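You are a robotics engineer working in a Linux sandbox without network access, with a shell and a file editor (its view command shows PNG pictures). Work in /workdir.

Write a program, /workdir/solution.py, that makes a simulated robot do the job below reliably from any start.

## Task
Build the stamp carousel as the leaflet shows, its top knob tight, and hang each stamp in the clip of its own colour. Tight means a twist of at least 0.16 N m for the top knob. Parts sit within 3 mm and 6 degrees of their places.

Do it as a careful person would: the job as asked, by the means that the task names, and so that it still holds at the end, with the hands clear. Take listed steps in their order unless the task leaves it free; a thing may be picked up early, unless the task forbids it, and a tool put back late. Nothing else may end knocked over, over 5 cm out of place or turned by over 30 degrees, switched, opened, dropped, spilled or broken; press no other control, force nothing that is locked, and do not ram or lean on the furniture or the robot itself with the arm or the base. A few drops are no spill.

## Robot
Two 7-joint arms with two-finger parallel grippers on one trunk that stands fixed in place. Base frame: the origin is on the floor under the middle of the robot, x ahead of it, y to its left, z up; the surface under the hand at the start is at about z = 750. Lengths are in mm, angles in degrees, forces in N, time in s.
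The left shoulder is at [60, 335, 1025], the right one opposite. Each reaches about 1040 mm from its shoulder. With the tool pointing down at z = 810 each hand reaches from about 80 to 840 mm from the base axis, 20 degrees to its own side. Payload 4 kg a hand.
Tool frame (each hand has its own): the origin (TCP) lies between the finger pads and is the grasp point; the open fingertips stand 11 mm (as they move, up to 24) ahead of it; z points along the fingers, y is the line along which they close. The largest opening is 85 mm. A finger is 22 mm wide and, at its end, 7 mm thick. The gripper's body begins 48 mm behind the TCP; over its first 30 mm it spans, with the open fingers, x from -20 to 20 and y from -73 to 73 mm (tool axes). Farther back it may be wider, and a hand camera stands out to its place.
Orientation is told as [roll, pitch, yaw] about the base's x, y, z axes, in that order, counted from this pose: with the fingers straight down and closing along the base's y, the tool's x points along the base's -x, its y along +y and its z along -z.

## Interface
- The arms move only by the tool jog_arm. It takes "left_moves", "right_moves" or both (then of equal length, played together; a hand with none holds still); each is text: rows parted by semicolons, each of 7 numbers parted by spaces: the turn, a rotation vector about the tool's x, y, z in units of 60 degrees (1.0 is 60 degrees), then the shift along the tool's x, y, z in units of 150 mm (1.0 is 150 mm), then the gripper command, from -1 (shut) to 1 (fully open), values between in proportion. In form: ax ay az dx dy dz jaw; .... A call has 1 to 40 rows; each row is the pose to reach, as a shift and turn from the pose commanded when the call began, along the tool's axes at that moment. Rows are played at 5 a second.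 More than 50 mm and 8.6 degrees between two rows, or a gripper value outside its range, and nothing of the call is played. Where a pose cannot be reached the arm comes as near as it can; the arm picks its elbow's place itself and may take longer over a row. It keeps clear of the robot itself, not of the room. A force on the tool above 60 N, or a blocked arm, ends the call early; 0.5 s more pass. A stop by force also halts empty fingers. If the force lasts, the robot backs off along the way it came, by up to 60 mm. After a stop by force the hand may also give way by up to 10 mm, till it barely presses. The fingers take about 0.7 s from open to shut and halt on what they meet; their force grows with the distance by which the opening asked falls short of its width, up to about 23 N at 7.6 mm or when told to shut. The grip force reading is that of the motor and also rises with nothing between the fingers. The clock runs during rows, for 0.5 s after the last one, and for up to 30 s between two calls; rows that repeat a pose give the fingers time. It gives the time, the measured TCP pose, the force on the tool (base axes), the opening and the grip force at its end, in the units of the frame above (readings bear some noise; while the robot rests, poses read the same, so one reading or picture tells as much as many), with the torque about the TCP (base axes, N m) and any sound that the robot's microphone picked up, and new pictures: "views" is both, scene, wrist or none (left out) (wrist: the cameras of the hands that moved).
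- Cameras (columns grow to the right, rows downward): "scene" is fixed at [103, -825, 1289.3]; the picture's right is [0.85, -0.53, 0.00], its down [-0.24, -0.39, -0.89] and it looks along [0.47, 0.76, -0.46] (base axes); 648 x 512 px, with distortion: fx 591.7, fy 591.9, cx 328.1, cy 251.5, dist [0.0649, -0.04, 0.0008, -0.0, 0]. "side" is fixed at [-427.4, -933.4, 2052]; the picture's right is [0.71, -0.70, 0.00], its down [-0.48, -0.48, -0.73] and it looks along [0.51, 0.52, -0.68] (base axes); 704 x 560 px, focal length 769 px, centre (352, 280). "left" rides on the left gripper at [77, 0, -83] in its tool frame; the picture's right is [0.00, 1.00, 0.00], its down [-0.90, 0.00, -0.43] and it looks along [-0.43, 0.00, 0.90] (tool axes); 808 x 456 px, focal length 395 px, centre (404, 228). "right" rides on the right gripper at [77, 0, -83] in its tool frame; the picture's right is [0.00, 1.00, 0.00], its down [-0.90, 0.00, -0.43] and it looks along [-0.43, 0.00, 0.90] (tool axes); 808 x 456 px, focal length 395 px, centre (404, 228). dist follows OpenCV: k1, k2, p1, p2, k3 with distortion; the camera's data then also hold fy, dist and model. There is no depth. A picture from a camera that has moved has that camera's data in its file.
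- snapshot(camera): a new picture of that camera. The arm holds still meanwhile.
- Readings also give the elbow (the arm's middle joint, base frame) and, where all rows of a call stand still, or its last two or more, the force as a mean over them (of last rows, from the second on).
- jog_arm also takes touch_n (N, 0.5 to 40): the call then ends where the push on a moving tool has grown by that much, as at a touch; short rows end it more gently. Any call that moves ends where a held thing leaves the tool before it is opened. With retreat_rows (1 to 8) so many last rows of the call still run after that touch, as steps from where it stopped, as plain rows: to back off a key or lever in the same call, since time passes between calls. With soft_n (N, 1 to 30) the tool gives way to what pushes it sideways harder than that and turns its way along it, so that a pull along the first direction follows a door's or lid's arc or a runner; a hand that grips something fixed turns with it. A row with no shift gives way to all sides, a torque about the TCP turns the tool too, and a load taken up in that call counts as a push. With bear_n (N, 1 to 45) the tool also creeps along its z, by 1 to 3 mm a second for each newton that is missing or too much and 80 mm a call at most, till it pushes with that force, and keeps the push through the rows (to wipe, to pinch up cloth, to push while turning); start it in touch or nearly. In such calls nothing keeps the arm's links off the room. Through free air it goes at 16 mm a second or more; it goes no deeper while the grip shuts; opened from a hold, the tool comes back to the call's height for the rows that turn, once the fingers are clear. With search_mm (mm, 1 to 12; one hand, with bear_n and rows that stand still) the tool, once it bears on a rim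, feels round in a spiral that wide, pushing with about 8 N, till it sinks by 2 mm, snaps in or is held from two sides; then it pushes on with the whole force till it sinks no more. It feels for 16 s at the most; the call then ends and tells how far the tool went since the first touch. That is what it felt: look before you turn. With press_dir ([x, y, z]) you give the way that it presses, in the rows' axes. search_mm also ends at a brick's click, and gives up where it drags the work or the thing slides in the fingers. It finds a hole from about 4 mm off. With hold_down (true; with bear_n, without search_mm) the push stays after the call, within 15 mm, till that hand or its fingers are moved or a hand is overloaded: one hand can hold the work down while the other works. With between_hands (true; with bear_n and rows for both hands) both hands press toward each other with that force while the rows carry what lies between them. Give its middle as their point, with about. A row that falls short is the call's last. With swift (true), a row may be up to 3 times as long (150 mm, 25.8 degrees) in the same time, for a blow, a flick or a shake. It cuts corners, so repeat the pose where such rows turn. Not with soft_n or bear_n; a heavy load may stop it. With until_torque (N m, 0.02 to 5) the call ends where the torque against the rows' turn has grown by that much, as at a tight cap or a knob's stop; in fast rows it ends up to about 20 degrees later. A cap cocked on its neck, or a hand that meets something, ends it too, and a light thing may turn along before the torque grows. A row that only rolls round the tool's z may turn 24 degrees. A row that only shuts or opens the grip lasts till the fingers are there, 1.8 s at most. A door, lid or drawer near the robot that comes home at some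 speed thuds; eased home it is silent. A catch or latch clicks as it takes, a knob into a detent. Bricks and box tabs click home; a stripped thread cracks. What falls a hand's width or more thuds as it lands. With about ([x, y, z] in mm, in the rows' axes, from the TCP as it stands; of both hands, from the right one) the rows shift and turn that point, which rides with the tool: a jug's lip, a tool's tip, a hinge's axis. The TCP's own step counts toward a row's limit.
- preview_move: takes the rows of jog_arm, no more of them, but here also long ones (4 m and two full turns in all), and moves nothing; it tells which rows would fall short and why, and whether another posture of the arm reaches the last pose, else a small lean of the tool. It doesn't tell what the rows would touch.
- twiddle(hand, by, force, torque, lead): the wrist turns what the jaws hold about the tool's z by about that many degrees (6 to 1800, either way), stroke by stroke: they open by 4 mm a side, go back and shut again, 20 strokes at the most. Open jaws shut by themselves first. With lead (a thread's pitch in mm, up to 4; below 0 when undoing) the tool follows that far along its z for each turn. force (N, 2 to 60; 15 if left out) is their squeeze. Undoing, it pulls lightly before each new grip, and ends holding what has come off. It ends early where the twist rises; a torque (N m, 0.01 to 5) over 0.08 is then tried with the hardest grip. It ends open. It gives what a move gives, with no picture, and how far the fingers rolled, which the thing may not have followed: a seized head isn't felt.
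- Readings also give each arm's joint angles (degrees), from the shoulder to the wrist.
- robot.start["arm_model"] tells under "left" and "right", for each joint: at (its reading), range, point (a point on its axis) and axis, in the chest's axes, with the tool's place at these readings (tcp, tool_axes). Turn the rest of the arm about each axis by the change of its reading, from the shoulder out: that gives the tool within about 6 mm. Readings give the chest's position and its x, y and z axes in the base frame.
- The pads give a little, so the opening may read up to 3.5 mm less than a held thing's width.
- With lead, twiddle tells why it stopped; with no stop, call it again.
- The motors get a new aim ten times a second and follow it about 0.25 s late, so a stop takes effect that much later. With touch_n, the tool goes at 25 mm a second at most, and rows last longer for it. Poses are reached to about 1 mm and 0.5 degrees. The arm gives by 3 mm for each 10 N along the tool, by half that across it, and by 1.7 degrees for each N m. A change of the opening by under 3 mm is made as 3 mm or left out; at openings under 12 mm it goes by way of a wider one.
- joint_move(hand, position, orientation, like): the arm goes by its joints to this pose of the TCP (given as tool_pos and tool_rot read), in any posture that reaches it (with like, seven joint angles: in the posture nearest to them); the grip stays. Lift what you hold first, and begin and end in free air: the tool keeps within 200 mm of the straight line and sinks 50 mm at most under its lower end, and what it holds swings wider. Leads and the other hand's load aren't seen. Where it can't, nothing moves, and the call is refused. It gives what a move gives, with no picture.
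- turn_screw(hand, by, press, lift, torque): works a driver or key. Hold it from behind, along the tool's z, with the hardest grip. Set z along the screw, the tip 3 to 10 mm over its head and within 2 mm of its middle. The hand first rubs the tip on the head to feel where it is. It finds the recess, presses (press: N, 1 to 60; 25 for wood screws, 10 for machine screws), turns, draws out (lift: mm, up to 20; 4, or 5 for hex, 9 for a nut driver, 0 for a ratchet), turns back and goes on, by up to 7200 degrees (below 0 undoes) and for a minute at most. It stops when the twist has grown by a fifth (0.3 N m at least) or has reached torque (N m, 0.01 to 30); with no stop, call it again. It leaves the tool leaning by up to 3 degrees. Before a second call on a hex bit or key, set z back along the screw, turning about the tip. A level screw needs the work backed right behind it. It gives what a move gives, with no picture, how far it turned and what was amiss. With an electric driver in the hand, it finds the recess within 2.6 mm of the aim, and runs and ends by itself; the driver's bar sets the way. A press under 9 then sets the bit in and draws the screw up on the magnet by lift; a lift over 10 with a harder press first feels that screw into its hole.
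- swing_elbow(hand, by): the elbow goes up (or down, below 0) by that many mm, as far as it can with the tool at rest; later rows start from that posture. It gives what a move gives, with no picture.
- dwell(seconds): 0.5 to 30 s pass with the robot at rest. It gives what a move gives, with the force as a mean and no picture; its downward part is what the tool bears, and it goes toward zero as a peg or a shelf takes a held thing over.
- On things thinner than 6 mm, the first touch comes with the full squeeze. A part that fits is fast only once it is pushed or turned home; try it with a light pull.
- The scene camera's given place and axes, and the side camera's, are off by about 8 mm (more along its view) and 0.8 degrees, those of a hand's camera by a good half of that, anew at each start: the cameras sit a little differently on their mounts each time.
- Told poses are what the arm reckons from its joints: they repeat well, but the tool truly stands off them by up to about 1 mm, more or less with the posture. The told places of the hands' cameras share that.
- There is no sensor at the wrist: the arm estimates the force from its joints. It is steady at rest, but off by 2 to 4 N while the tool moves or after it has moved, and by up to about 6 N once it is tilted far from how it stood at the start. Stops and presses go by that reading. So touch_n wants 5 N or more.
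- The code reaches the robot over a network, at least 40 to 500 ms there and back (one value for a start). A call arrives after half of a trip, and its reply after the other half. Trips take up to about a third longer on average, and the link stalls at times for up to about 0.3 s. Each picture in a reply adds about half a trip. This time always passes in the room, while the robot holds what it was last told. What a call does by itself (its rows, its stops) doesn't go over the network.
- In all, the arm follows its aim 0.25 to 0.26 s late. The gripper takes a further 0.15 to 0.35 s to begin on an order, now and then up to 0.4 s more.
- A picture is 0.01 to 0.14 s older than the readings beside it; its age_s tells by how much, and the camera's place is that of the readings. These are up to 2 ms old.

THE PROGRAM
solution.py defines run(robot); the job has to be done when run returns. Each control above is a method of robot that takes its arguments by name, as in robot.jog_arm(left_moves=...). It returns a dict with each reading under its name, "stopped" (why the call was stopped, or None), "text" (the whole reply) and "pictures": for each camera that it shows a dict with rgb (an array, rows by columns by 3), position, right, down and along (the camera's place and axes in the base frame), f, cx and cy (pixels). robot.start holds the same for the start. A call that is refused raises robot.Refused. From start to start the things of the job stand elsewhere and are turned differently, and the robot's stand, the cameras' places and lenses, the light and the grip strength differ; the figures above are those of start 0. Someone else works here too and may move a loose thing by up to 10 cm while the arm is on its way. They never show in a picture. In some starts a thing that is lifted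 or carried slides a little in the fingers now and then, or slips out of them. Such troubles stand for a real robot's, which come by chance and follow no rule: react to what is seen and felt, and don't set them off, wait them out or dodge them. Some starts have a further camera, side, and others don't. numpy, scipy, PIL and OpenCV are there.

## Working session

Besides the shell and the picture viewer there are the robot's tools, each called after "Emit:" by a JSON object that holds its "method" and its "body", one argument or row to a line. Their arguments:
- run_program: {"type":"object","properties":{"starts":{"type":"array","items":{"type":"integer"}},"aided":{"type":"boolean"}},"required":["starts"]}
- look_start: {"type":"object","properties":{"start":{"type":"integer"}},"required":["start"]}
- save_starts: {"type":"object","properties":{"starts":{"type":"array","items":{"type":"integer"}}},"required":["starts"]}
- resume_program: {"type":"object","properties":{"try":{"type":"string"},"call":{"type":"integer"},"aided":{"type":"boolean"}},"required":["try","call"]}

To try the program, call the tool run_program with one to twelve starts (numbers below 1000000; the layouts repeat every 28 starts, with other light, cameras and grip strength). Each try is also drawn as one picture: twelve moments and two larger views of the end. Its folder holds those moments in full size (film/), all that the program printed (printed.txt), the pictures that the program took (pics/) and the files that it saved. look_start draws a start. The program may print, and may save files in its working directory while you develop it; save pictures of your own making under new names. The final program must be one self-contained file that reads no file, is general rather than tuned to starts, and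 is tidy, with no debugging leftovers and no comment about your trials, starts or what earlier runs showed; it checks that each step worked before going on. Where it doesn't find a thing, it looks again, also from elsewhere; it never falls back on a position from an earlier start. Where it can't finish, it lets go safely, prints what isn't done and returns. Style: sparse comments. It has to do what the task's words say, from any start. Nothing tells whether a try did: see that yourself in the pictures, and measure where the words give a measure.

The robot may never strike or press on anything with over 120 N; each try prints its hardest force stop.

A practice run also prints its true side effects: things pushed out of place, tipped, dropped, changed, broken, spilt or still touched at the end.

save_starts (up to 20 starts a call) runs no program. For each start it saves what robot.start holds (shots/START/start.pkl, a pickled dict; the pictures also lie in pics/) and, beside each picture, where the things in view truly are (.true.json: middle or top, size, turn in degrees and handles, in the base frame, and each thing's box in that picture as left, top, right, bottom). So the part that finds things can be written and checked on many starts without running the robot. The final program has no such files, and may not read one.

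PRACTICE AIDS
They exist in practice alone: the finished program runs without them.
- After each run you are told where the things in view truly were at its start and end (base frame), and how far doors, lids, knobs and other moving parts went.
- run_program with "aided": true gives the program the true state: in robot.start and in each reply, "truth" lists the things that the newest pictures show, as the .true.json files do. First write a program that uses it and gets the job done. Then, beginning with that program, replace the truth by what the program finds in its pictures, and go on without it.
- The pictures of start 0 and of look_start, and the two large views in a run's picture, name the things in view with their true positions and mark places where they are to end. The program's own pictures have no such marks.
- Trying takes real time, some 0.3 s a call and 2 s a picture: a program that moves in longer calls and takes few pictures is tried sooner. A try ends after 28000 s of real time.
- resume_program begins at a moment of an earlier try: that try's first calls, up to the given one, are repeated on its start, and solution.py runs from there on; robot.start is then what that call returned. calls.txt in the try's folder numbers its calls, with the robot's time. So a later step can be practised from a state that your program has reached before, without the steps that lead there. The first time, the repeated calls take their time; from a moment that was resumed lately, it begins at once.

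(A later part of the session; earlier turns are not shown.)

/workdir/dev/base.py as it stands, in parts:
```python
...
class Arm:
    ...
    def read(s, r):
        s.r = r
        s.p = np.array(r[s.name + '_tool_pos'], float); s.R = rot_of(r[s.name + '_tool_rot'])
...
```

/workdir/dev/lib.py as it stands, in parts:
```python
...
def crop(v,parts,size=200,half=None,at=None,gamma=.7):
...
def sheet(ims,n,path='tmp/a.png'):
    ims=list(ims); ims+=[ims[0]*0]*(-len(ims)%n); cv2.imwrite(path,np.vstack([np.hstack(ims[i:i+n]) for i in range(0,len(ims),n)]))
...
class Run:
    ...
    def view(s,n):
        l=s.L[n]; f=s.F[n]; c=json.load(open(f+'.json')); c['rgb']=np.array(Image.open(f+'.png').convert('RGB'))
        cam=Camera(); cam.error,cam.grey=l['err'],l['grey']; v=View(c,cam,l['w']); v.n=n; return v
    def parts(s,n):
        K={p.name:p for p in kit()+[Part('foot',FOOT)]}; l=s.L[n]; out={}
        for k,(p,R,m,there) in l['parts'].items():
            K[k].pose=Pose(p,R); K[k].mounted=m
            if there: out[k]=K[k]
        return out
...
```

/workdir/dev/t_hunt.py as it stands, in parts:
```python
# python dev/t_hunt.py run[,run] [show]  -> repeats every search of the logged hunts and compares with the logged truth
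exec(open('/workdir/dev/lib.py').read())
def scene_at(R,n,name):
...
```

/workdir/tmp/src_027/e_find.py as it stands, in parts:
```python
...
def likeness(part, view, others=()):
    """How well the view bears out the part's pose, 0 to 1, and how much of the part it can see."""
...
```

```bash
cd /workdir; cat src/d_view.py
```

```text
LENS = Pose((77, 0, -82.7), Rotation.from_euler("xyz", [-25.48, 0, 90], degrees=True).as_matrix())

CORNERS = grid((-1, 1), (-1, 1), (-1, 1))
# Hue and its spread, least and most saturation, least and most brightness against the table's grey.
PAINTS = {
    "red": (1, 7, 0.42, 2, 0.35, 9), "yellow": (45, 5, 0.56, 2, 0.35, 9), "green": (124, 19, 0.3, 2, 0.25, 9),
    "blue": (224, 10, 0.34, 2, 0.3, 9), "pink": (337, 9, 0.24, 0.7, 0.5, 9), "orange": (23, 5, 0.55, 2, 0.7, 9),
    "teal": (179, 12, 0.32, 2, 0.35, 9), "purple": (270, 13, 0.28, 2, 0.35, 9), "brass": (40, 7, 0.55, 2, 0.2, 9),
    "wood": (29, 8, 0.2, 0.66, 0.2, 9), "black": (0, 999, -1, 0.3, -1, 0.7), "table": (0, 999, -1, 0.1, 0.45, 1.6),
    "cloth": (50, 30, 0.06, 0.22, 1.0, 9),
}


def like_paint(hsv, name, shade=1.0):
    hue, saturation, value = np.moveaxis(hsv, -1, 0)
    tone, spread, pale, deep, dark, bright = PAINTS[name]
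    like = np.exp(-0.5 * (wrap(hue - tone) / spread) ** 2)
    for inside in (saturation - pale, deep - saturation, 0.4 * (value / shade - dark), 0.4 * (bright - value)):
        like *= np.clip(inside / 0.1 + 0.5, 0, 1)
    return like


class Camera:
    """How a hand's camera truly sits on its mount, and its colour cast."""

    def __init__(self):
        self.error, self.grey = np.zeros(6), np.full(3, 120, np.float32)


class View:
    def __init__(self, picture, camera, opening):
        u, _, vt = np.linalg.svd(np.array([picture["right"], picture["down"], picture["along"]]).T)
        self.told = Pose(picture["position"], u @ vt)
        self.tool = self.told @ LENS.inverse()
        self.camera, self.opening, self.rgb = camera, opening, np.asarray(picture["rgb"])
        self.focal, self.middle = picture["f"], np.array([picture["cx"], picture["cy"]]) - 0.5
        self.size = np.array(self.rgb.shape[1::-1])
        self.image = cv2.GaussianBlur(self.rgb.astype(np.float32), (0, 0), 0.6)
        self.maps = {}
        self.remount()

    def remount(self):
        self.eye = self.told @ Pose().nudged(self.camera.error)
        self.free = np.ones(self.rgb.shape[:2], np.uint8)
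        for centre, half in list(zip(*hand_boxes(self.opening)))[:8]:
            corners = self.pixels(self.tool(centre + (half + 0.8) * CORNERS))
            cv2.fillConvexPoly(self.free, cv2.convexHull(np.rint(corners).astype(np.int32)), 0)

    def pixels(self, points):
        q = self.eye.local(points)
        return q[..., :2] / np.maximum(q[..., 2:], 1) * self.focal + self.middle

    def shows(self, points):
        """Which points lie in the picture and not behind the fingers."""
        uv = self.pixels(points)
        inside = ((uv > 3) & (uv < self.size - 4)).all(-1)
        seen = inside & (self.pick(self.free, uv) > 0)
        near = inside & ~seen & (self.tool.local(points)[..., 2] < 30)
        if near.any():
            eye = self.tool.local(self.eye.p)
            ray = 1 / (self.tool.local(points[near]) - eye + 1e-6)[:, None]
            centre, half = (b[:8] for b in hand_boxes(self.opening))
            a, b = (centre - half - 0.6 - eye) * ray, (centre + half + 0.6 - eye) * ray
            enter, leave = np.minimum(a, b).max(-1), np.maximum(a, b).min(-1)
            seen[near] = ~((enter < leave) & (enter > 0) & (enter < 1)).any(1)
        return seen

    def pick(self, image, uv):
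        u, v = np.moveaxis(np.clip(np.rint(uv), 0, self.size - 1).astype(int), -1, 0)
        return image[v, u]

    def normals(self, points, tangents):
        uv = self.pixels(points)
        return uv, unit(self.pixels(points + tangents * 0.5) - uv)[:, ::-1] * [1, -1]

    def edges(self, points, tangents, reach):
        """For each model edge point: the picture's edge nearby, its normal and its strength."""
        uv, normal = self.normals(points, tangents)
        k = np.arange(-reach - 2, reach + 3)
        side = normal[:, None, None, ::-1] * [-1, 1] * np.array([[-1], [0], [1.0]])
        at = (uv[:, None, None] + normal[:, None, None] * k[:, None, None] + side).astype(np.float32)
        line = cv2.remap(self.image, at.reshape(len(uv), -1, 2), None, cv2.INTER_LINEAR, borderMode=cv2.BORDER_REPLICATE)
        line = line.reshape(len(uv), len(k), 3, 3).mean(2)
        step = line[:, 2:] - line[:, :-2]
        step += 0.7 * (step - step.mean(-1, keepdims=True))
        step = np.linalg.norm(step, axis=-1) / (line.mean((1, 2))[:, None] + 25)
        a, b, c, k = step[:, :-2], step[:, 1:-1], step[:, 2:], k[2:-2]
        merit = np.where((b >= a) & (b > c), np.sqrt(b) * np.exp(-0.5 * (k / (0.8 * reach)) ** 2), 0)
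        rows, j = np.arange(len(uv)), merit.argmax(1)
        a, b, c = a[rows, j], b[rows, j], c[rows, j]
        off = np.clip(k[j] + (a - c) / np.minimum(2 * (a - 2 * b + c), -1e-6), -reach - 1, reach + 1)
        return uv + normal * off[:, None], normal, np.clip((b - 0.05) / 0.25, 0, 1) * (merit[rows, j] > 0)

    def contrast(self, uv, normal):
        """Strength, 0 to 1, of edges with that normal at or next to those pixels."""
        if "edges" not in self.maps:
            light = cv2.GaussianBlur(self.image.mean(-1), (0, 0), 2) + 25
            image = self.image + 0.7 * (self.image - self.image.mean(-1, keepdims=True))
            gx, gy = (cv2.Sobel(image, -1, *d, scale=0.25) for d in ((1, 0), (0, 1)))
            xx, xy, yy = (np.einsum("ijk,ijk->ij", a, b) / light ** 2 for a, b in ((gx, gx), (gx, gy), (gy, gy)))
            ways = [toward(22.5 * k)[:2].tolist() for k in range(8)]
            steps = [np.sqrt(np.maximum(c * c * xx + 2 * c * s * xy + s * s * yy, 0)) for c, s in ways]
            maps = [np.clip((steps[k] - 1.3 * steps[k - 4] - 0.04) * 1000, 0, 255).astype(np.uint8) for k in range(8)]
            self.maps["edges"] = np.dstack([m // 2 + cv2.dilate(m, np.ones((3, 3))) // 2 for m in maps])
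        way = np.rint(np.arctan2(normal[:, 1], normal[:, 0]) * 8 / math.pi).astype(int) % 8
        u, v = np.moveaxis(np.clip(np.rint(uv), 0, self.size - 1).astype(int), -1, 0)
        return self.maps["edges"][v, u, way] / np.float32(255)

    def paint(self, name):
        """How like that paint each pixel is, 0 to 255."""
        if name not in self.maps:
            self.maps[name] = (like_paint(self.hsv(self.image), name) * 255).astype(np.uint8)
        return self.maps[name]

    def hsv(self, rgb):
        return cv2.cvtColor(rgb / self.camera.grey, cv2.COLOR_RGB2HSV)

    def colours(self, points):
        return self.hsv(self.pick(self.image, self.pixels(points))[None])[0]


class Part:
    def __init__(self, name, shape, colours=(), pose=None, label=0.0):
        self.name, self.shape, self.colours, self.pose = name, shape, colours, pose
        self.mounted, self.trusted, self.label = False, False, label

    @property
    def centre(self):
        return self.pose(self.shape.centre)

    def cloud(self):
        return self.pose(self.shape.cloud)

    def at(self, pose):
        return Part(self.name, self.shape, self.colours, pose, self.label)


def unhidden(points, view, others):
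    seen = view.shows(points)
    for other in others:
        if seen.any():
            seen[seen] = ~other.shape.hides(other.pose.local(points[seen]), other.pose.local(view.eye.p))
    return seen


def in_front(part, view, others):
    """The other parts that may cover this one in the view."""
    ray = unit(part.centre - view.eye.p)
    return [other for other in others if other is not part and other.name != part.name
            and np.linalg.norm(cross(other.centre - view.eye.p, ray)) < other.shape.radius + part.shape.radius]


def outline(part, view, others=()):
    """Edge points in the part's frame, their directions and weights, and the share of the outline in view."""
    eye = part.pose.local(view.eye.p)
    i, weight = part.shape.outline(eye)
    edges = np.c_[part.shape.points[i], part.shape.tangents[i], weight]
    if part.label > 1 and unit(eye)[1] < -0.2:
        edges = np.vstack([edges, LABEL[~part.shape.hides(LABEL[:, :3], eye)]])
    seen = edges[unhidden(part.pose(edges[:, :3]), view, in_front(part, view, others))]
    return seen[:, :3], seen[:, 3:6], seen[:, 6], seen[:, 6].sum() / edges[:, 6].sum()


def pad_edges(opening):
    tip, inner, outer = fingertip(opening) - 0.7, opening / 2 - 0.25, opening / 2 + 7.6
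    ends = np.array([[(9.5, inner, tip), (9.5, outer, tip)], [(9.5, outer, tip), (9.8, outer + 0.1, tip - 7.4)],
                     [(9.5, inner, tip), (-9.5, inner, tip)], [(-9.5, inner, tip), (-11.1, inner + 0.5, tip - 36.8)]])
    a, b = np.vstack([ends, ends * [1, -1, 1]]).transpose(1, 0, 2)
    t = np.linspace(0.12, 0.88, 12)[:, None, None]
    return (a + (b - a) * t).reshape(-1, 3), np.tile(unit(b - a), (12, 1))


class Prior:
    """What is known of a part's pose: spreads in mm and degrees along some axes, about one of its points."""

    def __init__(self, part, spread, axes=np.eye(3), pivot=None):
        self.part, self.pose = part, part.pose
        self.pivot = part.shape.centre if pivot is None else pivot
        self.weight = np.kron(np.eye(2), axes.T) / np.array(spread, float)[:, None]

    def error(self):
        now = self.part.pose
        return self.weight @ np.r_[now(self.pivot) - self.pose(self.pivot), turn_of(now.R @ self.pose.R.T)]

    def move(self, x):
        R = turn(x[3:]) @ self.part.pose.R
        self.part.pose = Pose(self.part.pose(self.pivot) + x[:3] - R @ self.pivot, R)


def fit(priors, views, reaches=(4, 3, 2), others=(), calibrate=False):
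    """Moves the parts, and if asked the cameras' mounts, till their outlines lie on the pictures' edges."""
    cameras = list({view.camera: 0 for view in views}) if calibrate else []
    size = 6 * (len(priors) + len(cameras))
    mount_weight = np.diag([1 / 5.0] * 3 + [1 / 0.4] * 3)
    for reach in reaches:
        matches = []
        for view in views:
            for k, prior in enumerate(priors):
                part = prior.part
                if (abs(view.pixels(part.centre) - view.middle) < view.size / 2 + 3 * part.shape.radius).all():
                    points, tangents, weight, _ = outline(part, view, others)
                    if len(points) > 5:
                        uv, normal, strength = view.edges(part.pose(points), tangents @ part.pose.R.T, reach)
                        matches.append((view, k, points, uv, normal, weight * strength ** 2))
            if calibrate and view.opening > 80:
                points, tangents = pad_edges(view.opening)
                uv, normal, strength = view.edges(view.tool(points), tangents @ view.tool.R.T, reach)
                matches.append((view, None, view.tool(points), uv, normal, 0.3 * strength ** 2))
        for _ in range(4):
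            H, g = np.zeros((size, size)), np.zeros(size)
            for view, k, points, uv, normal, weight in matches:
                X = points if k is None else priors[k].part.pose(points)
                q = view.eye.local(X)
                miss = ((view.pixels(X) - uv) * normal).sum(1)
                slope = np.c_[normal, -(normal * q[:, :2]).sum(1) / q[:, 2]] * view.focal / q[:, 2:]
                J = np.zeros((len(X), size))
                if k is not None:
                    push, lever = slope @ view.eye.R.T, X - priors[k].part.pose(priors[k].pivot)
                    J[:, 6 * k:6 * k + 6] = np.c_[push, np.radians(cross(lever, push))]
                if calibrate:
                    c = 6 * (len(priors) + cameras.index(view.camera))
                    J[:, c:c + 6] = -np.c_[slope, np.radians(cross(q, slope))]
                weight = weight / (1 + (miss / (0.3 * reach)) ** 2)
                H += J.T @ (J * weight[:, None])
                g += J.T @ (miss * weight)
            known = [(p.weight, p.error()) for p in priors] + [(mount_weight, mount_weight @ c.error) for c in cameras]
            for k, (W, error) in enumerate(known):
                H[6 * k:6 * k + 6, 6 * k:6 * k + 6] += W.T @ W
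                g[6 * k:6 * k + 6] += W.T @ error
            step = -np.linalg.solve(H, g).reshape(-1, 6)
            for prior, x in zip(priors, step):
                prior.move(x)
            for camera, x in zip(cameras, step[len(priors):]):
                camera.error = camera.error + x
            for view in views if calibrate else ():
                view.remount()


def calibrate_on_pads(views):
    """The open fingers tell where the camera sits on the hand."""
    first, steps = views[0], np.arange(-18, 18.1, 1.2)
    points, tangents = pad_edges(first.opening)
    points, shifts = first.tool(points), grid(steps, steps, steps)
    normal = first.normals(points, tangents @ first.tool.R.T)[1]
    uv = first.pixels(points - (shifts @ first.eye.R.T)[:, None])
    score = sum(view.contrast(uv, normal).mean(1) for view in views)
    first.camera.error = first.camera.error + np.r_[shifts[score.argmax()], 0, 0, 0]
    for view in views:
        view.remount()
    fit([], views, (5, 3, 2), calibrate=True)
```

```bash
cd /workdir; cat src/e_find.py; cat src/b_shape.py
```

```text
class Plan:
    """Pictures laid flat on a level plane over the table, 2 mm a cell."""

    cell = 2.0

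    def __init__(self, views, front=100, back=880):
        self.views, self.corner = views, np.array([front, -720.0])
        self.cells = round((back - front) / self.cell), 700

    def layers(self, images, height):
        ends = np.float32([[0, 0], [9, 0], [9, 9], [0, 9]])
        for view, image in zip(self.views, images):
            below = (view.eye.p[:2] - self.corner) / self.cell + ends
            pixels = view.eye.local(np.c_[self.corner + self.cell * below, np.full(4, height)])
            frame = np.array([[view.focal, 0, view.middle[0]], [0, view.focal, view.middle[1]], [0, 0, 1]])
            H = np.linalg.lstsq(np.c_[below[:, ::-1], np.ones(4)], pixels @ frame.T, rcond=None)[0].T
            flat, seen = (cv2.warpPerspective(m, H, self.cells[::-1], flags=cv2.INTER_LINEAR | cv2.WARP_INVERSE_MAP)
                          for m in (image, view.free))
            depth = np.add.outer(H[2, 1] * np.arange(self.cells[0]), H[2, 0] * np.arange(self.cells[1])) + H[2, 2]
            yield flat.astype(np.float32), (seen * (depth > 40) * np.clip((620 - depth) / 250, 0, 1)).astype(np.float32)

    def vote(self, layers):
        total, count = 0, 0.35
        for flat, seen in layers:
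            total, count = total + flat * seen, count + seen
        return total / count

    def paint(self, name, height):
        return self.vote(self.layers([view.paint(name) for view in self.views], height)) / 255

    def brightness(self, height):
        return self.layers([view.image[..., 1] for view in self.views], height)

    def dark_spots(self, height, radius, ring):
        """High where a dark disc has a brighter ring all round it."""
        n = round(ring / self.cell)
        kernel = (abs(np.hypot(*np.mgrid[-n:n + 1, -n:n + 1]) - ring / self.cell) < 0.5).astype(np.uint8)
        layers = []
        for flat, seen in self.brightness(height):
            middle = cv2.GaussianBlur(flat, (0, 0), radius / self.cell / 2)
            like = np.clip(1 - (middle + 8) / (cv2.erode(flat, kernel) + 8), 0, 0.6)
            layers.append((like, cv2.erode(seen, kernel)))
        return self.vote(layers)

    def blur(self, image, width):
        return cv2.GaussianBlur(image, (0, 0), width / self.cell)

    def index(self, points):
        cell = np.clip(np.rint((points[..., :2] - self.corner) / self.cell), 0, np.array(self.cells) - 1).astype(int)
        return cell[..., 0], cell[..., 1]

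    def places(self):
        return self.corner + self.cell * np.moveaxis(np.indices(self.cells), 0, -1)

    def peaks(self, stack, count, apart, least):
        """The best cells of a stack of maps: value, layer and place."""
        stack, places, found = np.array(stack), self.places(), []
        best, layer = stack.max(0), stack.argmax(0)
        for _ in range(count):
            i = np.unravel_index(best.argmax(), best.shape)
            if best[i] < least:
                break
            found.append((best[i], layer[i], places[i]))
            best[np.linalg.norm(places - places[i], axis=-1) < apart] = -9
        return found


def balance_colours(views):
    spots = grid(np.arange(300, 640, 6.0), np.arange(-420, 420, 6.0), [TABLE])
    colours = np.vstack([view.pick(view.image, view.pixels(spots[view.shows(spots)])) for view in views]) + 1
    tint, grey = colours / colours.mean(1, keepdims=True), np.ones(3)
    for spread in (0.16, 0.08, 0.04):
        plain = (abs(tint - grey).max(1) < spread) & (colours.mean(1) > 50)
        grey = np.median(tint[plain], 0)
    views[0].camera.grey = (grey * np.median(colours[plain])).astype(np.float32)
    for view in views:
        view.maps = {key: m for key, m in view.maps.items() if key == "edges"}


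def best_views(point, views, count):
    seen = [view for view in views if view.shows(point + 12 * CORNERS).mean() > 0.6]
    return sorted(seen, key=lambda view: np.linalg.norm(view.eye.p - point))[:count]


def paint_groups(part):
    """The part's colours, each with its weight and its points. Wood tells little, since the boards are of wood too."""
    names = {str(k): colour for k, colour in enumerate(part.colours)} | {"wood": "wood", "black": "black"}
    groups = [(colour, np.flatnonzero(part.shape.paints == key)) for key, colour in names.items()]
    return [(colour, 0.3 if colour == "wood" else 1, i) for colour, i in groups if len(i)]


def gleam(sleeve, view):
    """How clearly a bright streak runs along the sleeve from end to end and no farther, 0 to 1."""
    angles = np.radians(heading(sleeve.pose.local(view.eye.p)) + np.arange(-60, 61, 8))
    lines = 9 * np.c_[np.cos(angles), np.sin(angles), 0 * angles][:, None] + np.outer((-4, 3, 14, 26, 38, 49, 56), UP)
    light = np.log(view.pick(view.image, view.pixels(sleeve.pose(lines))).min(-1) + 25)
    ridge = light[4:-4] - np.maximum(light[:-8], light[8:])
    streaks = [m[:, 1:-1].min(1) - np.maximum(m[:, ::6].max(1), floor) for m, floor in ((light, np.median(light)), (ridge, 0))]
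    return np.clip(np.concatenate(streaks).max() / 0.25, 0, 1)


def likeness(part, view, others=()):
    """How well the view bears out the part's pose, 0 to 1, and how much of the part it can see."""
    points, tangents, weight, share = outline(part, view, others)
    if share < 0.1:
        return 0.0, 0.0
    points = part.pose(points)
    uv, normal, strength = view.edges(points, tangents @ part.pose.R.T, 3)
    miss = ((view.pixels(points) - uv) * normal).sum(1) / max(1, 200 / view.eye.local(part.centre)[2])
    scores = [np.average(np.sqrt(strength) * np.exp(-0.5 * miss ** 2), weights=weight)]
    shape, eye, tints = part.shape, part.pose.local(view.eye.p), []
    if shape is TUBE:
        scores[0] += 0.4 * max(0, gleam(part, view) - scores[0])
    for colour, worth, i in paint_groups(part):
        i = i[(shape.normals[i] * unit(eye - shape.skin[i])).sum(1) > 0.3]
        i = i[::len(i) // 60 + 1]
        points = part.pose(shape.skin[i])
        points = points[unhidden(points, view, [part] + in_front(part, view, others))]
        if len(points) > 3:
            tints.append((like_paint(view.colours(points), colour, 0.35).mean(), worth))
    if tints:
        scores.append(np.average([t for t, _ in tints], weights=[w for _, w in tints]))
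    return float(np.prod(scores) ** (1 / len(scores))), share


def agreement(part, views, others=()):
    score, share = np.array([likeness(part, view, others) for view in views] + [(0, 0.1)]).T
    return score @ share / share.sum()


def rough_scores(part, places, turns, views, edges):
    """Quick scores of many poses at once, by colours or by edges."""
    shape, total = part.shape, 0
    for view in views:
        eye = np.einsum("nij,ni->nj", turns, view.eye.p - places)
        ray = unit(eye - shape.centre)

        def placed(points):
            return places[:, None] + points @ turns.transpose(0, 2, 1)

        if edges:
            i = np.random.default_rng(0).permutation(len(shape.points))[:700]
            a, b = ray @ shape.face1[i].T, ray @ shape.face2[i].T
            pose, j = np.nonzero(np.where(shape.sharp[i], np.maximum(a, b) > 0, abs(a + b) < 0.25))
            R, i = turns[pose], i[j]
            points = places[pose] + np.einsum("nij,nj->ni", R, shape.points[i])
            uv, normal = view.normals(points, np.einsum("nij,nj->ni", R, shape.tangents[i]))
            like = view.contrast(uv, normal) * view.pick(view.free, uv)
            total += np.bincount(pose, like * shape.length[i], len(places)) / np.bincount(pose, shape.length[i], len(places))
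        groups = [(colour, i) for colour, worth, i in paint_groups(part) if worth == 1]
        for colour, i in groups:
            i = np.random.default_rng(0).permutation(i)[:120 // len(groups)]
            facing = np.clip(ray @ shape.normals[i].T, 0.01, 0.5)
            like = view.pick(view.paint(colour), view.pixels(placed(shape.skin[i]))) / 255
            total += (like * facing).sum(1) / facing.sum(1) / len(groups)
    return total


def lowest(shape, turns):
    return (turns[:, 2] @ shape.cloud[::3].T).min(1)


def search(part, anchor, spots, turns, views, scene):
    """Tries the part with its anchor at each spot and in each turn. Gives the best score and pose."""
    flat = (abs(turns[:, 2, 2]) > 0.9999).all() or (abs(turns[:, 2, 2]) < 1e-4).all()
    tilt = 0.1 if flat else 10
    low = np.tile(lowest(part.shape, turns), len(spots))
    places = (spots[:, None] - turns @ anchor).reshape(-1, 3)
    turns = np.tile(turns, (len(spots), 1, 1))
    keep = np.flatnonzero(abs(places[:, 2] + low - TABLE - 6) < 12)
    if len(keep) > 700 and part.colours:
        keep = keep[np.argsort(-rough_scores(part, places[keep], turns[keep], views[:3], False))[:700]]
    if len(keep):
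        keep = keep[np.argsort(-rough_scores(part, places[keep], turns[keep], views[:4], True))]
    tried, results = [], [(0.0, None)]
    for k in keep:
        trial = part.at(Pose(places[k], turns[k]))
        if all(difference(trial, pose) > 4 for pose in tried):
            tried.append(trial.pose)
            fit([Prior(trial, [5, 5, 4, tilt, tilt, 10])], views, (5, 4), scene.parts)
            read_label(trial, views, scene.parts)
            fit([Prior(trial, [5, 5, 4, tilt, tilt, 10])], views, (3, 2), scene.parts)
            if scene.clearance(trial) < -1.5:
                trial.pose += -scene.clearance(trial) * UP
                fit([Prior(trial, [5, 5, 0.1, tilt, tilt, 10])], views, (5, 3, 2), scene.parts)
            height = scene.clearance(trial)
            score = agreement(trial, views, scene.parts) - 0.03 * max(0, -2 - height)
            results.append((score + 0.04 * (flat and abs(height) < 2), trial.pose))
            if len(tried) == 3:
                break
    return max(results, key=lambda result: result[0])


def difference(part, pose):
    """How far the part's surface stands out of its shape at another pose."""
    return part.shape.gap(pose.local(part.pose(part.shape.cloud[::9]))).max()


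def attitudes(leans, spins, step=12):
    """Turns whose axis leans by those angles, all round, with each of the spins about it."""
    turns = []
    for angle in leans:
        ways = max(1, round(360 * math.sin(math.radians(angle)) / step))
        turns += [turn(angle * toward(360 * k / ways)) @ yawed(spin + 360 * k / ways) for k in range(ways) for spin in spins]
    return np.array(turns)


def around(place, heights, reach=3.0):
    return np.r_[place, 0] + grid((-reach, 0, reach), (-reach, 0, reach), heights)


def stamp_guesses(part, plan):
    shape = part.shape
    anchor = UP * (shape.head + shape.height) / 2
    half = 180 if shape is LARGE_STAMP else 90
    standing = [attitudes((0,), range(0, half, 6)), attitudes((10, 18), range(0, half, 12), 7)]
    lying = [attitudes((76, 88, 100), range(0, half, 45), 8), attitudes((32, 46, 60, 112, 180), range(0, half, 30), 14)]
    filled = [cv2.morphologyEx(view.paint(part.colours[0]), cv2.MORPH_CLOSE, disc(9)) for view in plan.views]
    peaks = []
    for heights, families in ((np.array([12, 20, 28]), lying), (anchor[2] + np.array([0, 4, 8]), standing)):
        heights = heights + TABLE
        votes = [plan.blur(plan.vote(plan.layers(filled, height)) / 255, 7) for height in heights]
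        peaks += [(vote, heights[k], place, families) for vote, k, place in plan.peaks(votes, 3, 20, 0.2)]
    for _, height, place, families in sorted(peaks, key=lambda peak: -peak[0]):
        yield anchor, around(place, height + np.array([-3, 2]), 2.5), families


def disc(radius):
    return cv2.getStructuringElement(cv2.MORPH_ELLIPSE, (2 * radius + 1,) * 2)


def knob_guesses(part, plan):
    heights = TABLE + np.array([8, 15, 22, 30])
    votes = [plan.blur(plan.paint("brass", height), 7) for height in heights]
    families = [attitudes((0,), (0,)), attitudes((55, 70, 85), (0,), 15), attitudes((15, 165, 180), (0,), 15)]
    for _, k, place in plan.peaks(votes, 4, 30, 0.25):
        yield KNOB.centre, around(place, TABLE + np.array([14.5, 18.5, 22.5])), families


def wheel_guesses(part, plan):
    """Places where the four colours stand in their order, either way up."""
    headings, steps, peaks = np.arange(0, 360, 8), np.arange(-7.5, 8, 2.5), []
    for height in (12, 26):
        clips = [np.minimum(plan.blur(plan.paint(colour, TABLE + height), 7), 0.2) for colour in part.colours]
        for way_up in np.eye(3), turn([180, 0, 0]):
            arms = np.array([way_up @ toward(90 * k) for k in range(4)]) * (part.shape.reach - 3) / plan.cell
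            shifts = [np.rint(-arms @ yawed(angle).T).astype(int)[:, :2] for angle in headings]
            votes = [sum(np.roll(clip, shift, (0, 1)) for clip, shift in zip(clips, four)) for four in shifts]
            peaks += [(vote, headings[k], place, way_up) for vote, k, place in plan.peaks(votes, 2, 30, 0.25)]
    for _, angle, place, way_up in sorted(peaks, key=lambda peak: -peak[0])[:4]:
        level = attitudes((0,), angle + np.arange(-8, 9, 4)) @ way_up
        tilted = [np.vstack([turn(tilt * toward(a)) @ level[::2] for a in range(0, 360, 30)]) for tilt in (7, 15, 25)]
        yield part.shape.centre, np.r_[place, TABLE] + grid(steps, steps, (8.5, 16.5, 24.5, 32.5)), [level] + tilted


def sleeve_guesses(part, plan):
    heights = TABLE + SLEEVE + np.array([0, BOARD])
    for _, k, place in plan.peaks([plan.dark_spots(height, 3, 6.6) for height in heights], 4, 15, 0.15):
        yield UP * SLEEVE, around(place, heights[k:k + 1], 1.2), [attitudes((0,), (0,)), attitudes((10,), (0,))]
    # A lying sleeve shows a bright streak between darker flanks.
    u, v = np.mgrid[-14:15, -14:15] * plan.cell
    headings, streaks = np.arange(0, 180, 10), []
    layers = list(plan.brightness(TABLE + 17))
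    covered = plan.vote((1, seen) for _, seen in layers)
    light = np.log(plan.vote(layers) / (covered + 1e-3) + 40)
    steel = (1 - plan.blur(plan.paint("wood", TABLE + 17), 3)) * cv2.erode(covered, disc(8))
    steel *= np.clip(1 - 3 * plan.blur(plan.paint("cloth", TABLE + 17), 15), 0, 1)
    for angle in headings:
        c, s, _ = toward(angle)
        strips = [np.exp(-0.5 * ((v * c - u * s - off) / 2) ** 2) * (abs(u * c + v * s) < 22) for off in (-8, 0, 8)]
        left, middle, right = (cv2.filter2D(light, -1, strip / strip.sum()) for strip in strips)
        streaks.append((middle - np.maximum(left, right)) * steel)
    for _, k, place in plan.peaks(streaks, 6, 25, 0.06):
        spots = np.r_[place, TABLE] + grid(np.arange(-7.5, 8, 1.5), np.arange(-4.5, 5, 1.5), [8.7]) @ yawed(headings[k]).T
        for rise, slopes in (0, (90,)), (BOARD, (90,)), (BOARD / 2, (80, 100)):
            turns = [yawed(headings[k] + a) @ turn([0, slope, 0]) for a in range(-6, 7, 3) for slope in slopes]
            yield TUBE.centre, spots + rise * UP, [np.array(turns)]


def find_foot(views):
    plan = Plan(views)
    layers = []
    for flat, seen in plan.brightness(TABLE + 9):
        def mean(inner, outer):
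            r = np.hypot(*np.mgrid[-38:39, -38:39]) * plan.cell
            kernel = np.float32((r >= inner) & (r < outer))
            share = cv2.filter2D(seen, -1, kernel / kernel.sum())
            return cv2.filter2D(np.log(flat + 10) * seen, -1, kernel / kernel.sum()) / (share + 1e-3), share
        (middle, a), (ring, b) = mean(40, 58), mean(62, 74)
        layers.append((ring - middle, a * b * (np.minimum(a, b) > 0.3)))
    results = [(0.0, None)]
    for _, _, place in plan.peaks([plan.vote(layers)], 4, 60, 0.1):
        foot = Part("foot", FOOT, (), Pose([*place, TABLE]))
        fit([Prior(foot, [8, 8, 1, 0.1, 0.1, 0.1])], views, (8, 5, 3, 2))
        results.append((agreement(foot, views), foot.pose))
    return max(results, key=lambda result: result[0])


def find_boards(views):
    plan = Plan(views)
    wood = np.minimum(plan.paint("wood", TABLE + BOARD), 0.6)
    headings, votes = np.arange(-30, 31, 3), []
    u, v = np.mgrid[-90:91, -90:91] * plan.cell
    for angle in headings:
        c, s, _ = toward(angle)
        kernel = np.float32((abs(u * c + v * s) < 135) & (abs(v * c - u * s) < 105))
        votes.append(cv2.filter2D(wood, -1, kernel / kernel.sum()))
    return [Part("board", PLANK, (), Pose([*place, TABLE], yawed(headings[k])))
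            for _, k, place in plan.peaks(votes, 2, 230, 0.3)]


GUESSES = {LARGE_STAMP: stamp_guesses, SMALL_STAMP: stamp_guesses, KNOB: knob_guesses, TUBE: sleeve_guesses,
           LARGE_WHEEL: wheel_guesses, SMALL_WHEEL: wheel_guesses}


def find(part, views, scene):
    """Looks for a loose part in the views, last of all along the leaflets. Gives the best score and pose."""
    best = 0.0, None
    plans = Plan(views, scene.front, scene.back + 30), Plan(views, scene.back - 20, scene.back + 140)
    for anchor, spots, families in (guess for plan in plans for guess in GUESSES[part.shape](part, plan)):
        spot = spots.mean(0)
        near = best_views(spot, views, 5)
        if not near or any(other.shape.gap(other.pose.local(spot)) < 2 for other in scene.parts):
            continue
        for turns in families:
            score, pose = search(part, anchor, spots, turns, near, scene)
            # The leaflets' pictures can mislead, and a single view cannot tell how far off a thing is.
            score -= 0.07 * (spot[0] > scene.back + 30)
            if score > best[0] and not overlaps(part.at(pose), scene.parts):
                if sum(sorted(outline(part.at(pose), view, scene.parts)[3] for view in near)[:-1]) < 0.35:
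                    score = min(score, 0.45)
                best = (score, pose) if score > best[0] else best
        if best[0] > 0.64:
            break
    return best


def overlaps(part, others):
    inner = part.pose(part.shape.skin - 2 * part.shape.normals)[::3]
    return any((other.shape.gap(other.pose.local(inner)) < -0.5).mean() > 0.04
               or np.linalg.norm(other.centre - part.centre) < 12 for other in others
               if np.linalg.norm(other.centre - part.centre) < other.shape.radius + part.shape.radius)


def read_label(stamp, views, others):
    """Turns a large stamp's pose so that its label, pale with dark print, is on the -y side."""
    spots = grid(np.arange(-16, 17, 2.0), [10.2], (7.5, 9.5, 11.5))
    for view in views if stamp.shape is LARGE_STAMP else ():
        ray = stamp.pose.local(view.eye.p)
        face = stamp.pose(spots * (1, np.sign(ray[1]), 1))
        face = face[unhidden(face, view, [stamp] + in_front(stamp, view, others))]
        if len(face) > 25:
            _, saturation, value = view.colours(face).T
            signs = (0.38 - np.median(saturation)) / 0.1, (np.log(value + 0.05).std() - 0.14) / 0.08
            stamp.label -= np.clip(800 * ray[1] / (ray @ ray), -2, 2) ** 3 * np.clip(signs, -1, 1).sum()
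    stamp.label = np.clip(stamp.label, -20, 20)
    if stamp.label < 0:
        stamp.pose, stamp.label = spun(stamp.pose, 180), -stamp.label


LARGE_COLOURS, SMALL_COLOURS = ("red", "yellow", "green", "blue"), ("pink", "orange", "teal", "purple")


def kit():
    return ([Part("large wheel", LARGE_WHEEL, LARGE_COLOURS), Part("small wheel", SMALL_WHEEL, SMALL_COLOURS)]
            + [Part(colour + " stamp", LARGE_STAMP, (colour,)) for colour in LARGE_COLOURS]
            + [Part(colour + " stamp", SMALL_STAMP, (colour,)) for colour in SMALL_COLOURS]
            + [Part("knob", KNOB, ("brass",)), Part("first sleeve", TUBE), Part("second sleeve", TUBE)])


class Lathe:
    """A turned solid; with mouth, a sector round the heading 'facing' is cut away."""

    def __init__(self, profile, paint, at=(0, 0), mouth=0.0, facing=0.0, sides=32):
        self.paint, self.at, self.mouth, self.axes = paint, np.array([*at, 0.0]), mouth, yawed(facing)
        profile = np.array(profile, float)
        a = np.radians(facing + np.linspace(mouth, 360 - mouth, sides + 1))
        r, z = profile.T
        self.grid = self.at + np.stack([np.outer(np.cos(a), r), np.outer(np.sin(a), r), np.tile(z, (len(a), 1))], -1)
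        self.low, self.high, self.wide = z.min() - 3, z.max() + 3, r.max() + 3
        section = np.zeros((int((self.high - self.low) * 5) + 1, int(self.wide * 5) + 1), np.uint8)
        cv2.fillPoly(section, [np.rint((profile - [0, self.low]) * 5).astype(np.int32)], 1)
        outer, inner = (cv2.distanceTransform(m, cv2.DIST_L2, 5) for m in (1 - section, section))
        self.table = (outer - inner + section) / 5

    def gap(self, points):
        x, y, z = np.moveaxis((points - self.at) @ self.axes, -1, 0)
        r = np.hypot(x, y)
        rc, zc = np.minimum(r, self.wide), np.clip(z, self.low, self.high)
        d = self.table[((zc - self.low) * 5).astype(int), (rc * 5).astype(int)] + np.hypot(r - rc, z - zc)
        if self.mouth:
            a = math.radians(self.mouth)
            d = np.maximum(d, x * math.sin(a) - abs(y) * math.cos(a))
        return d


class Box:
    mouth = 0.0

    def __init__(self, hx, hy, bottom, top, paint, at=(0, 0)):
        self.paint = paint
        self.centre, self.half = np.array([*at, (bottom + top) / 2]), np.array([hx, hy, (top - bottom) / 2])
        corners = (1, -1), (1, 1), (-1, 1), (-1, -1), (1, -1)
        self.grid = self.centre + self.half * np.array([[[0, 0, -1], [x, y, -1], [x, y, 1], [0, 0, 1]] for x, y in corners])

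    def gap(self, points):
        return box_gap(points, self.centre, self.half)


def box_gap(points, centre, half):
    q = abs(points - centre) - half
    return np.linalg.norm(np.maximum(q, 0), axis=-1) + np.minimum(q.max(-1), 0)


class Shape:
    """Edges for fitting to pictures and surface points for colours and clearances."""

    def __init__(self, *solids, pitch=2.5):
        self.solids = solids
        edges, skin = [], []

        def edge(a, b, n1, n2):
            length = np.linalg.norm(b - a)
            if length > 1e-6 and n1 @ n2 < 0.99999:
                n = max(1, round(length / pitch))
                for t in (np.arange(n) + 0.5) / n:
                    edges.append([*(a + (b - a) * t), *((b - a) / length), *n1, *n2, length / n / pitch])

        for index, solid in enumerate(solids):
            G = solid.grid
            N = unit(cross(G[1:, 1:] - G[:-1, :-1], G[:-1, 1:] - G[1:, :-1]))
            hollow = np.allclose(G[0, 0], G[0, -1])
            for i, j in np.ndindex(N.shape[:2]):
                if j or hollow:
                    edge(G[i, j], G[i + 1, j], N[i, j - 1], N[i, j])
                if i or not solid.mouth:
                    edge(G[i, j], G[i, j + 1], N[i - 1, j], N[i, j])
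                (a, b), (c, d) = G[i:i + 2, j:j + 2]
                along = int(np.linalg.norm(b - a) / pitch) + 1
                for t in (np.arange(along) + 0.5) / along:
                    e, f = a + (b - a) * t, c + (d - c) * t
                    n = int(np.linalg.norm(f - e) / pitch) + 1
                    skin += [[*(e + (f - e) * (k + 0.5) / n), *N[i, j], index] for k in range(n)]
            for j in range(N.shape[1] if solid.mouth else 0):
                edge(G[0, j], G[0, j + 1], N[0, j], unit(G[0, 0] - G[1, 0]))
                edge(G[-1, j], G[-1, j + 1], N[-1, j], unit(G[-1, 0] - G[-2, 0]))
        edges, skin = np.array(edges), np.array(skin)
        edges = edges[self.gap(edges[:, :3]) > -0.4]
        self.points, self.tangents, self.face1, self.face2 = (edges[:, k:k + 3] for k in (0, 3, 6, 9))
        self.length, self.sharp = edges[:, 12], (self.face1 * self.face2).sum(1) < 0.8
        skin = skin[self.gap(skin[:, :3] + skin[:, 3:6]) > 0.3]
        skin = skin[np.unique(np.c_[skin[:, :3] // pitch, np.rint(skin[:, 3:6])], axis=0, return_index=True)[1]]
        self.skin, self.normals = skin[:, :3], skin[:, 3:6]
        self.paints = np.array([solid.paint for solid in solids])[skin[:, 6].astype(int)]
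        self.cloud = np.vstack([self.skin, self.points[self.sharp]])
        self.height = max(solid.grid[..., 2].max() for solid in solids)
        self.centre = UP * self.height / 2
        self.radius = np.linalg.norm(self.cloud - self.centre, axis=1).max()

    def gap(self, points):
        return np.min([solid.gap(points) for solid in self.solids], 0)

    def hides(self, points, eye):
        """Which points lie behind this shape; all in its own frame."""
        ray, to_centre = unit(eye - points), self.centre - points
        middle = (ray * to_centre).sum(1)
        chord = np.sqrt(np.maximum(self.radius ** 2 + middle ** 2 - (to_centre ** 2).sum(1), 0))
        t, end = np.maximum(middle - chord, 1.5), middle + chord
        hidden = np.zeros(len(points), bool)
        live = np.flatnonzero(t < end)
        while len(live):
            steps = t[live, None] + [0, 2, 4]
            gap = self.gap(points[live, None] + ray[live, None] * steps[..., None])
            hidden[live] = gap.min(1) < -0.35
            t[live] += 4 + np.maximum(gap[:, 2], 2)
            live = live[~hidden[live] & (t[live] < end[live])]
        return hidden

    def outline(self, eye):
        """The edge points seen from there, and their weights."""
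        ray = eye - self.points
        a, b = (self.face1 * ray).sum(1) > 0, (self.face2 * ray).sum(1) > 0
        i = np.flatnonzero((a != b) | (self.sharp & a & b))
        i = i[~self.hides(self.points[i], eye)]
        broadside = np.linalg.norm(cross(self.tangents[i], unit(ray[i])), axis=1)
        return i, self.length[i] * broadside * np.where(a[i] != b[i], 1, 0.45)


HUB, SLEEVE, FOOT_TOP, SPINDLE_TOP = 17.0, 52.0, 18.0, 167.5


def wheel_shape(reach):
    solids = [Lathe([(4.25, 0), (14, 0), (14, HUB), (4.25, HUB), (4.25, 0)], "black")]
    for k in range(4):
        way, half = toward(90 * k)[:2], (reach - 26) / 2
        solids.append(Box(*((5, half) if k % 2 else (half, 5)), 0, 5, "black", way * reach / 2))
        solids.append(Lathe([(8, 0), (14, 0), (14, 5), (8, 5), (8, 0)], str(k), way * reach, 45, 90 * k, 20))
    shape = Shape(*solids)
    shape.reach, shape.bands = reach, [(12.5, 14, 5.5)]
    return shape


def stamp_shape(hx, hy, block, neck, head, radius, height):
    handle = [(0, block), (6.4, block), (5, block + 2.7), (5, neck), (radius, head), (radius, height - 3.8),
              (radius - 0.6, height - 1.2), (radius - 2.1, height), (0, height)]
    shape = Shape(Box(hx - 1, hy - 1.1, 0, 3, "rubber"), Box(hx, hy, 3, block, "wood"), Lathe(handle, "0"))
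    shape.head, shape.bands = head, [((head + height - 3.8) / 2, radius, 6)]
    shape.length[shape.points[:, 2] > block + 0.1] *= 1.5
    shape.length[(np.hypot(*shape.points[:, :2].T) < 7) & (shape.points[:, 2] < neck)] *= 2
    shape.seat = neck + (head - neck) * 3 / (radius - 5)
    return shape


FOOT = Shape(Lathe([(0, 0), (59.7, 0), (59.7, 8), (58.5, 9.3), (9, 16), (0, 16)], "enamel", sides=72),
             Lathe([(0, 14), (3.75, 14), (3.75, SPINDLE_TOP - 2.5), (2.7, SPINDLE_TOP), (0, SPINDLE_TOP)], "steel", sides=24))
TUBE = Shape(Lathe([(4.2, 0), (9, 0), (9, SLEEVE), (4.2, SLEEVE), (4.2, 0)], "steel"))
KNOB = Shape(Lathe([(0, 10), (4, 10), (4, 0), (9, 0), (9, 13), (14.7, 16.5), (14.7, 26), (8, 28.2), (0, 29)], "0"))
PLANK = Shape(Box(135, 105, 0, BOARD, "wood"), pitch=8)
LARGE_WHEEL, SMALL_WHEEL = wheel_shape(64), wheel_shape(40)
LARGE_STAMP = stamp_shape(23.2, 10.2, 15.8, 38, 45.5, 12.5, 60)
SMALL_STAMP = stamp_shape(12.2, 12.2, 10.4, 29.5, 36, 11.3, 50.5)
SMALL_STAMP.paints[np.linalg.norm(SMALL_STAMP.skin - UP * SMALL_STAMP.height, axis=1) < 7] = "label"
LARGE_STAMP.paints[(abs(LARGE_STAMP.normals[:, 1]) > 0.9) & (LARGE_STAMP.paints == "wood")] = "label"
LABEL = np.array([(x, -10.2, z, 1, 0, 0, 0.7) for x in np.linspace(-19, 19, 16) for z in (4.7, 14.2)]
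                 + [(x, -10.2, z, 0, 0, 1, 1) for x in (-20.2, 20.2) for z in (6, 8.3, 10.6, 13)])
# Where the pads may close on a part: height on its axis, radius there, and how far the fingertips reach past.
TUBE.bands, KNOB.bands, FOOT.bands = [(SLEEVE - 10, 9, 5)], [(21.3, 14.7, 6), (5, 9, 4.5)], [(SPINDLE_TOP - 24, 3.75, 10)]


def fingertip(opening):
    """How far the fingertips stand ahead of the TCP."""
    return math.sqrt(57.5 ** 2 - (min(opening, 85) / 2 - 5.5) ** 2) - 33


def hand_boxes(opening):
    """Centres and half sizes of the boxes that hold the hand, in the tool frame."""
    y, tip = opening / 2, fingertip(opening)
    finger = [(-11, 11, y, y + 7.8, tip - 37.5, tip), (-7.5, 7.5, y + 4, y + 13, tip - 45, tip - 7),
              (-17.5, 17.5, y + 2, y + 28, tip - 58, tip - 36), (-17.5, 17.5, 12, max(y + 40, 68), -90, tip - 55)]
    body = [(-20, 20, -42, 42, -100, -48), (-38, 38, -38, 38, -170, -98), (-46, 46, -46, 46, -330, -140),
            (-54, -30, -25, 25, -118, -83), (62, 100, -15, 15, -114, -81), (30, 75, -15, 15, -125, -98),
            (35, 85, -47, 47, -168, -137)]
    boxes = np.array(finger + [(a, b, -d, -c, e, f) for a, b, c, d, e, f in finger] + body, float)
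    return (boxes[:, ::2] + boxes[:, 1::2]) / 2, (boxes[:, 1::2] - boxes[:, ::2]) / 2
```

```bash
cd /workdir; cat > tmp/t3.py <<'E'
exec(open('/workdir/dev/lib.py').read())
r=Run('029_start54'); ns=[n for n in r.L if 185<n<222]; print(ns)
ims=[];ims2=[]
for n in ns:
    v=r.view(n); P=r.parts(n)
    p=P.get('second sleeve')
    if p is None:
        nx=[m for m in ns if m>n and 'second sleeve' in r.parts(m)]; p=r.parts(nx[0])['second sleeve'] if nx else None
    if p is None: continue
    print(n,p.centre,likeness(p,v,list(P.values())))
    im=crop(v,[p],300,45); cv2.putText(im,str(n),(2,14),0,.5,(0,255,255)); ims.append(im)
sheet(ims,5)
E
export OMP_NUM_THREADS=1 OPENBLAS_NUM_THREADS=1; python tmp/t3.py
```

```text
[187, 191, 193, 195, 197, 200, 202, 204, 207, 210, 212, 214, 217, 220]
187 [ 363.07 -148.99  758.05] (0.6130603969353932, np.float64(1.0))
191 [ 363.07 -148.99  758.05] (0.565012773874186, np.float64(1.0))
193 [ 363.07 -148.99  758.05] (0.0, 0.0)
195 [ 363.07 -148.99  758.05] (0.6553115185216056, np.float64(1.0))
197 [ 363.07 -148.99  758.05] (0.21787634733010067, np.float64(1.0))
200 [ 363.57 -143.06  760.65] (0.6891931642492026, np.float64(1.0))
202 [ 363.57 -143.06  760.65] (0.7992806086654389, np.float64(1.0))
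204 [ 363.57 -143.06  760.65] (0.6632224386659342, np.float64(1.0))
207 [ 363.57 -143.06  760.65] (0.08550597077726764, np.float64(1.0))
210 [ 363.17 -142.93  760.61] (0.696792892764269, np.float64(1.0))
212 [ 363.17 -142.93  760.61] (0.826789090306326, np.float64(1.0))
214 [ 363.17 -142.93  760.61] (0.6723520847525354, np.float64(1.0))
217 [ 363.17 -142.93  760.61] (0.5696590166229747, np.float64(1.0))
220 [ 363.17 -142.93  760.61] (0.6116954745439835, np.float64(1.0))
```

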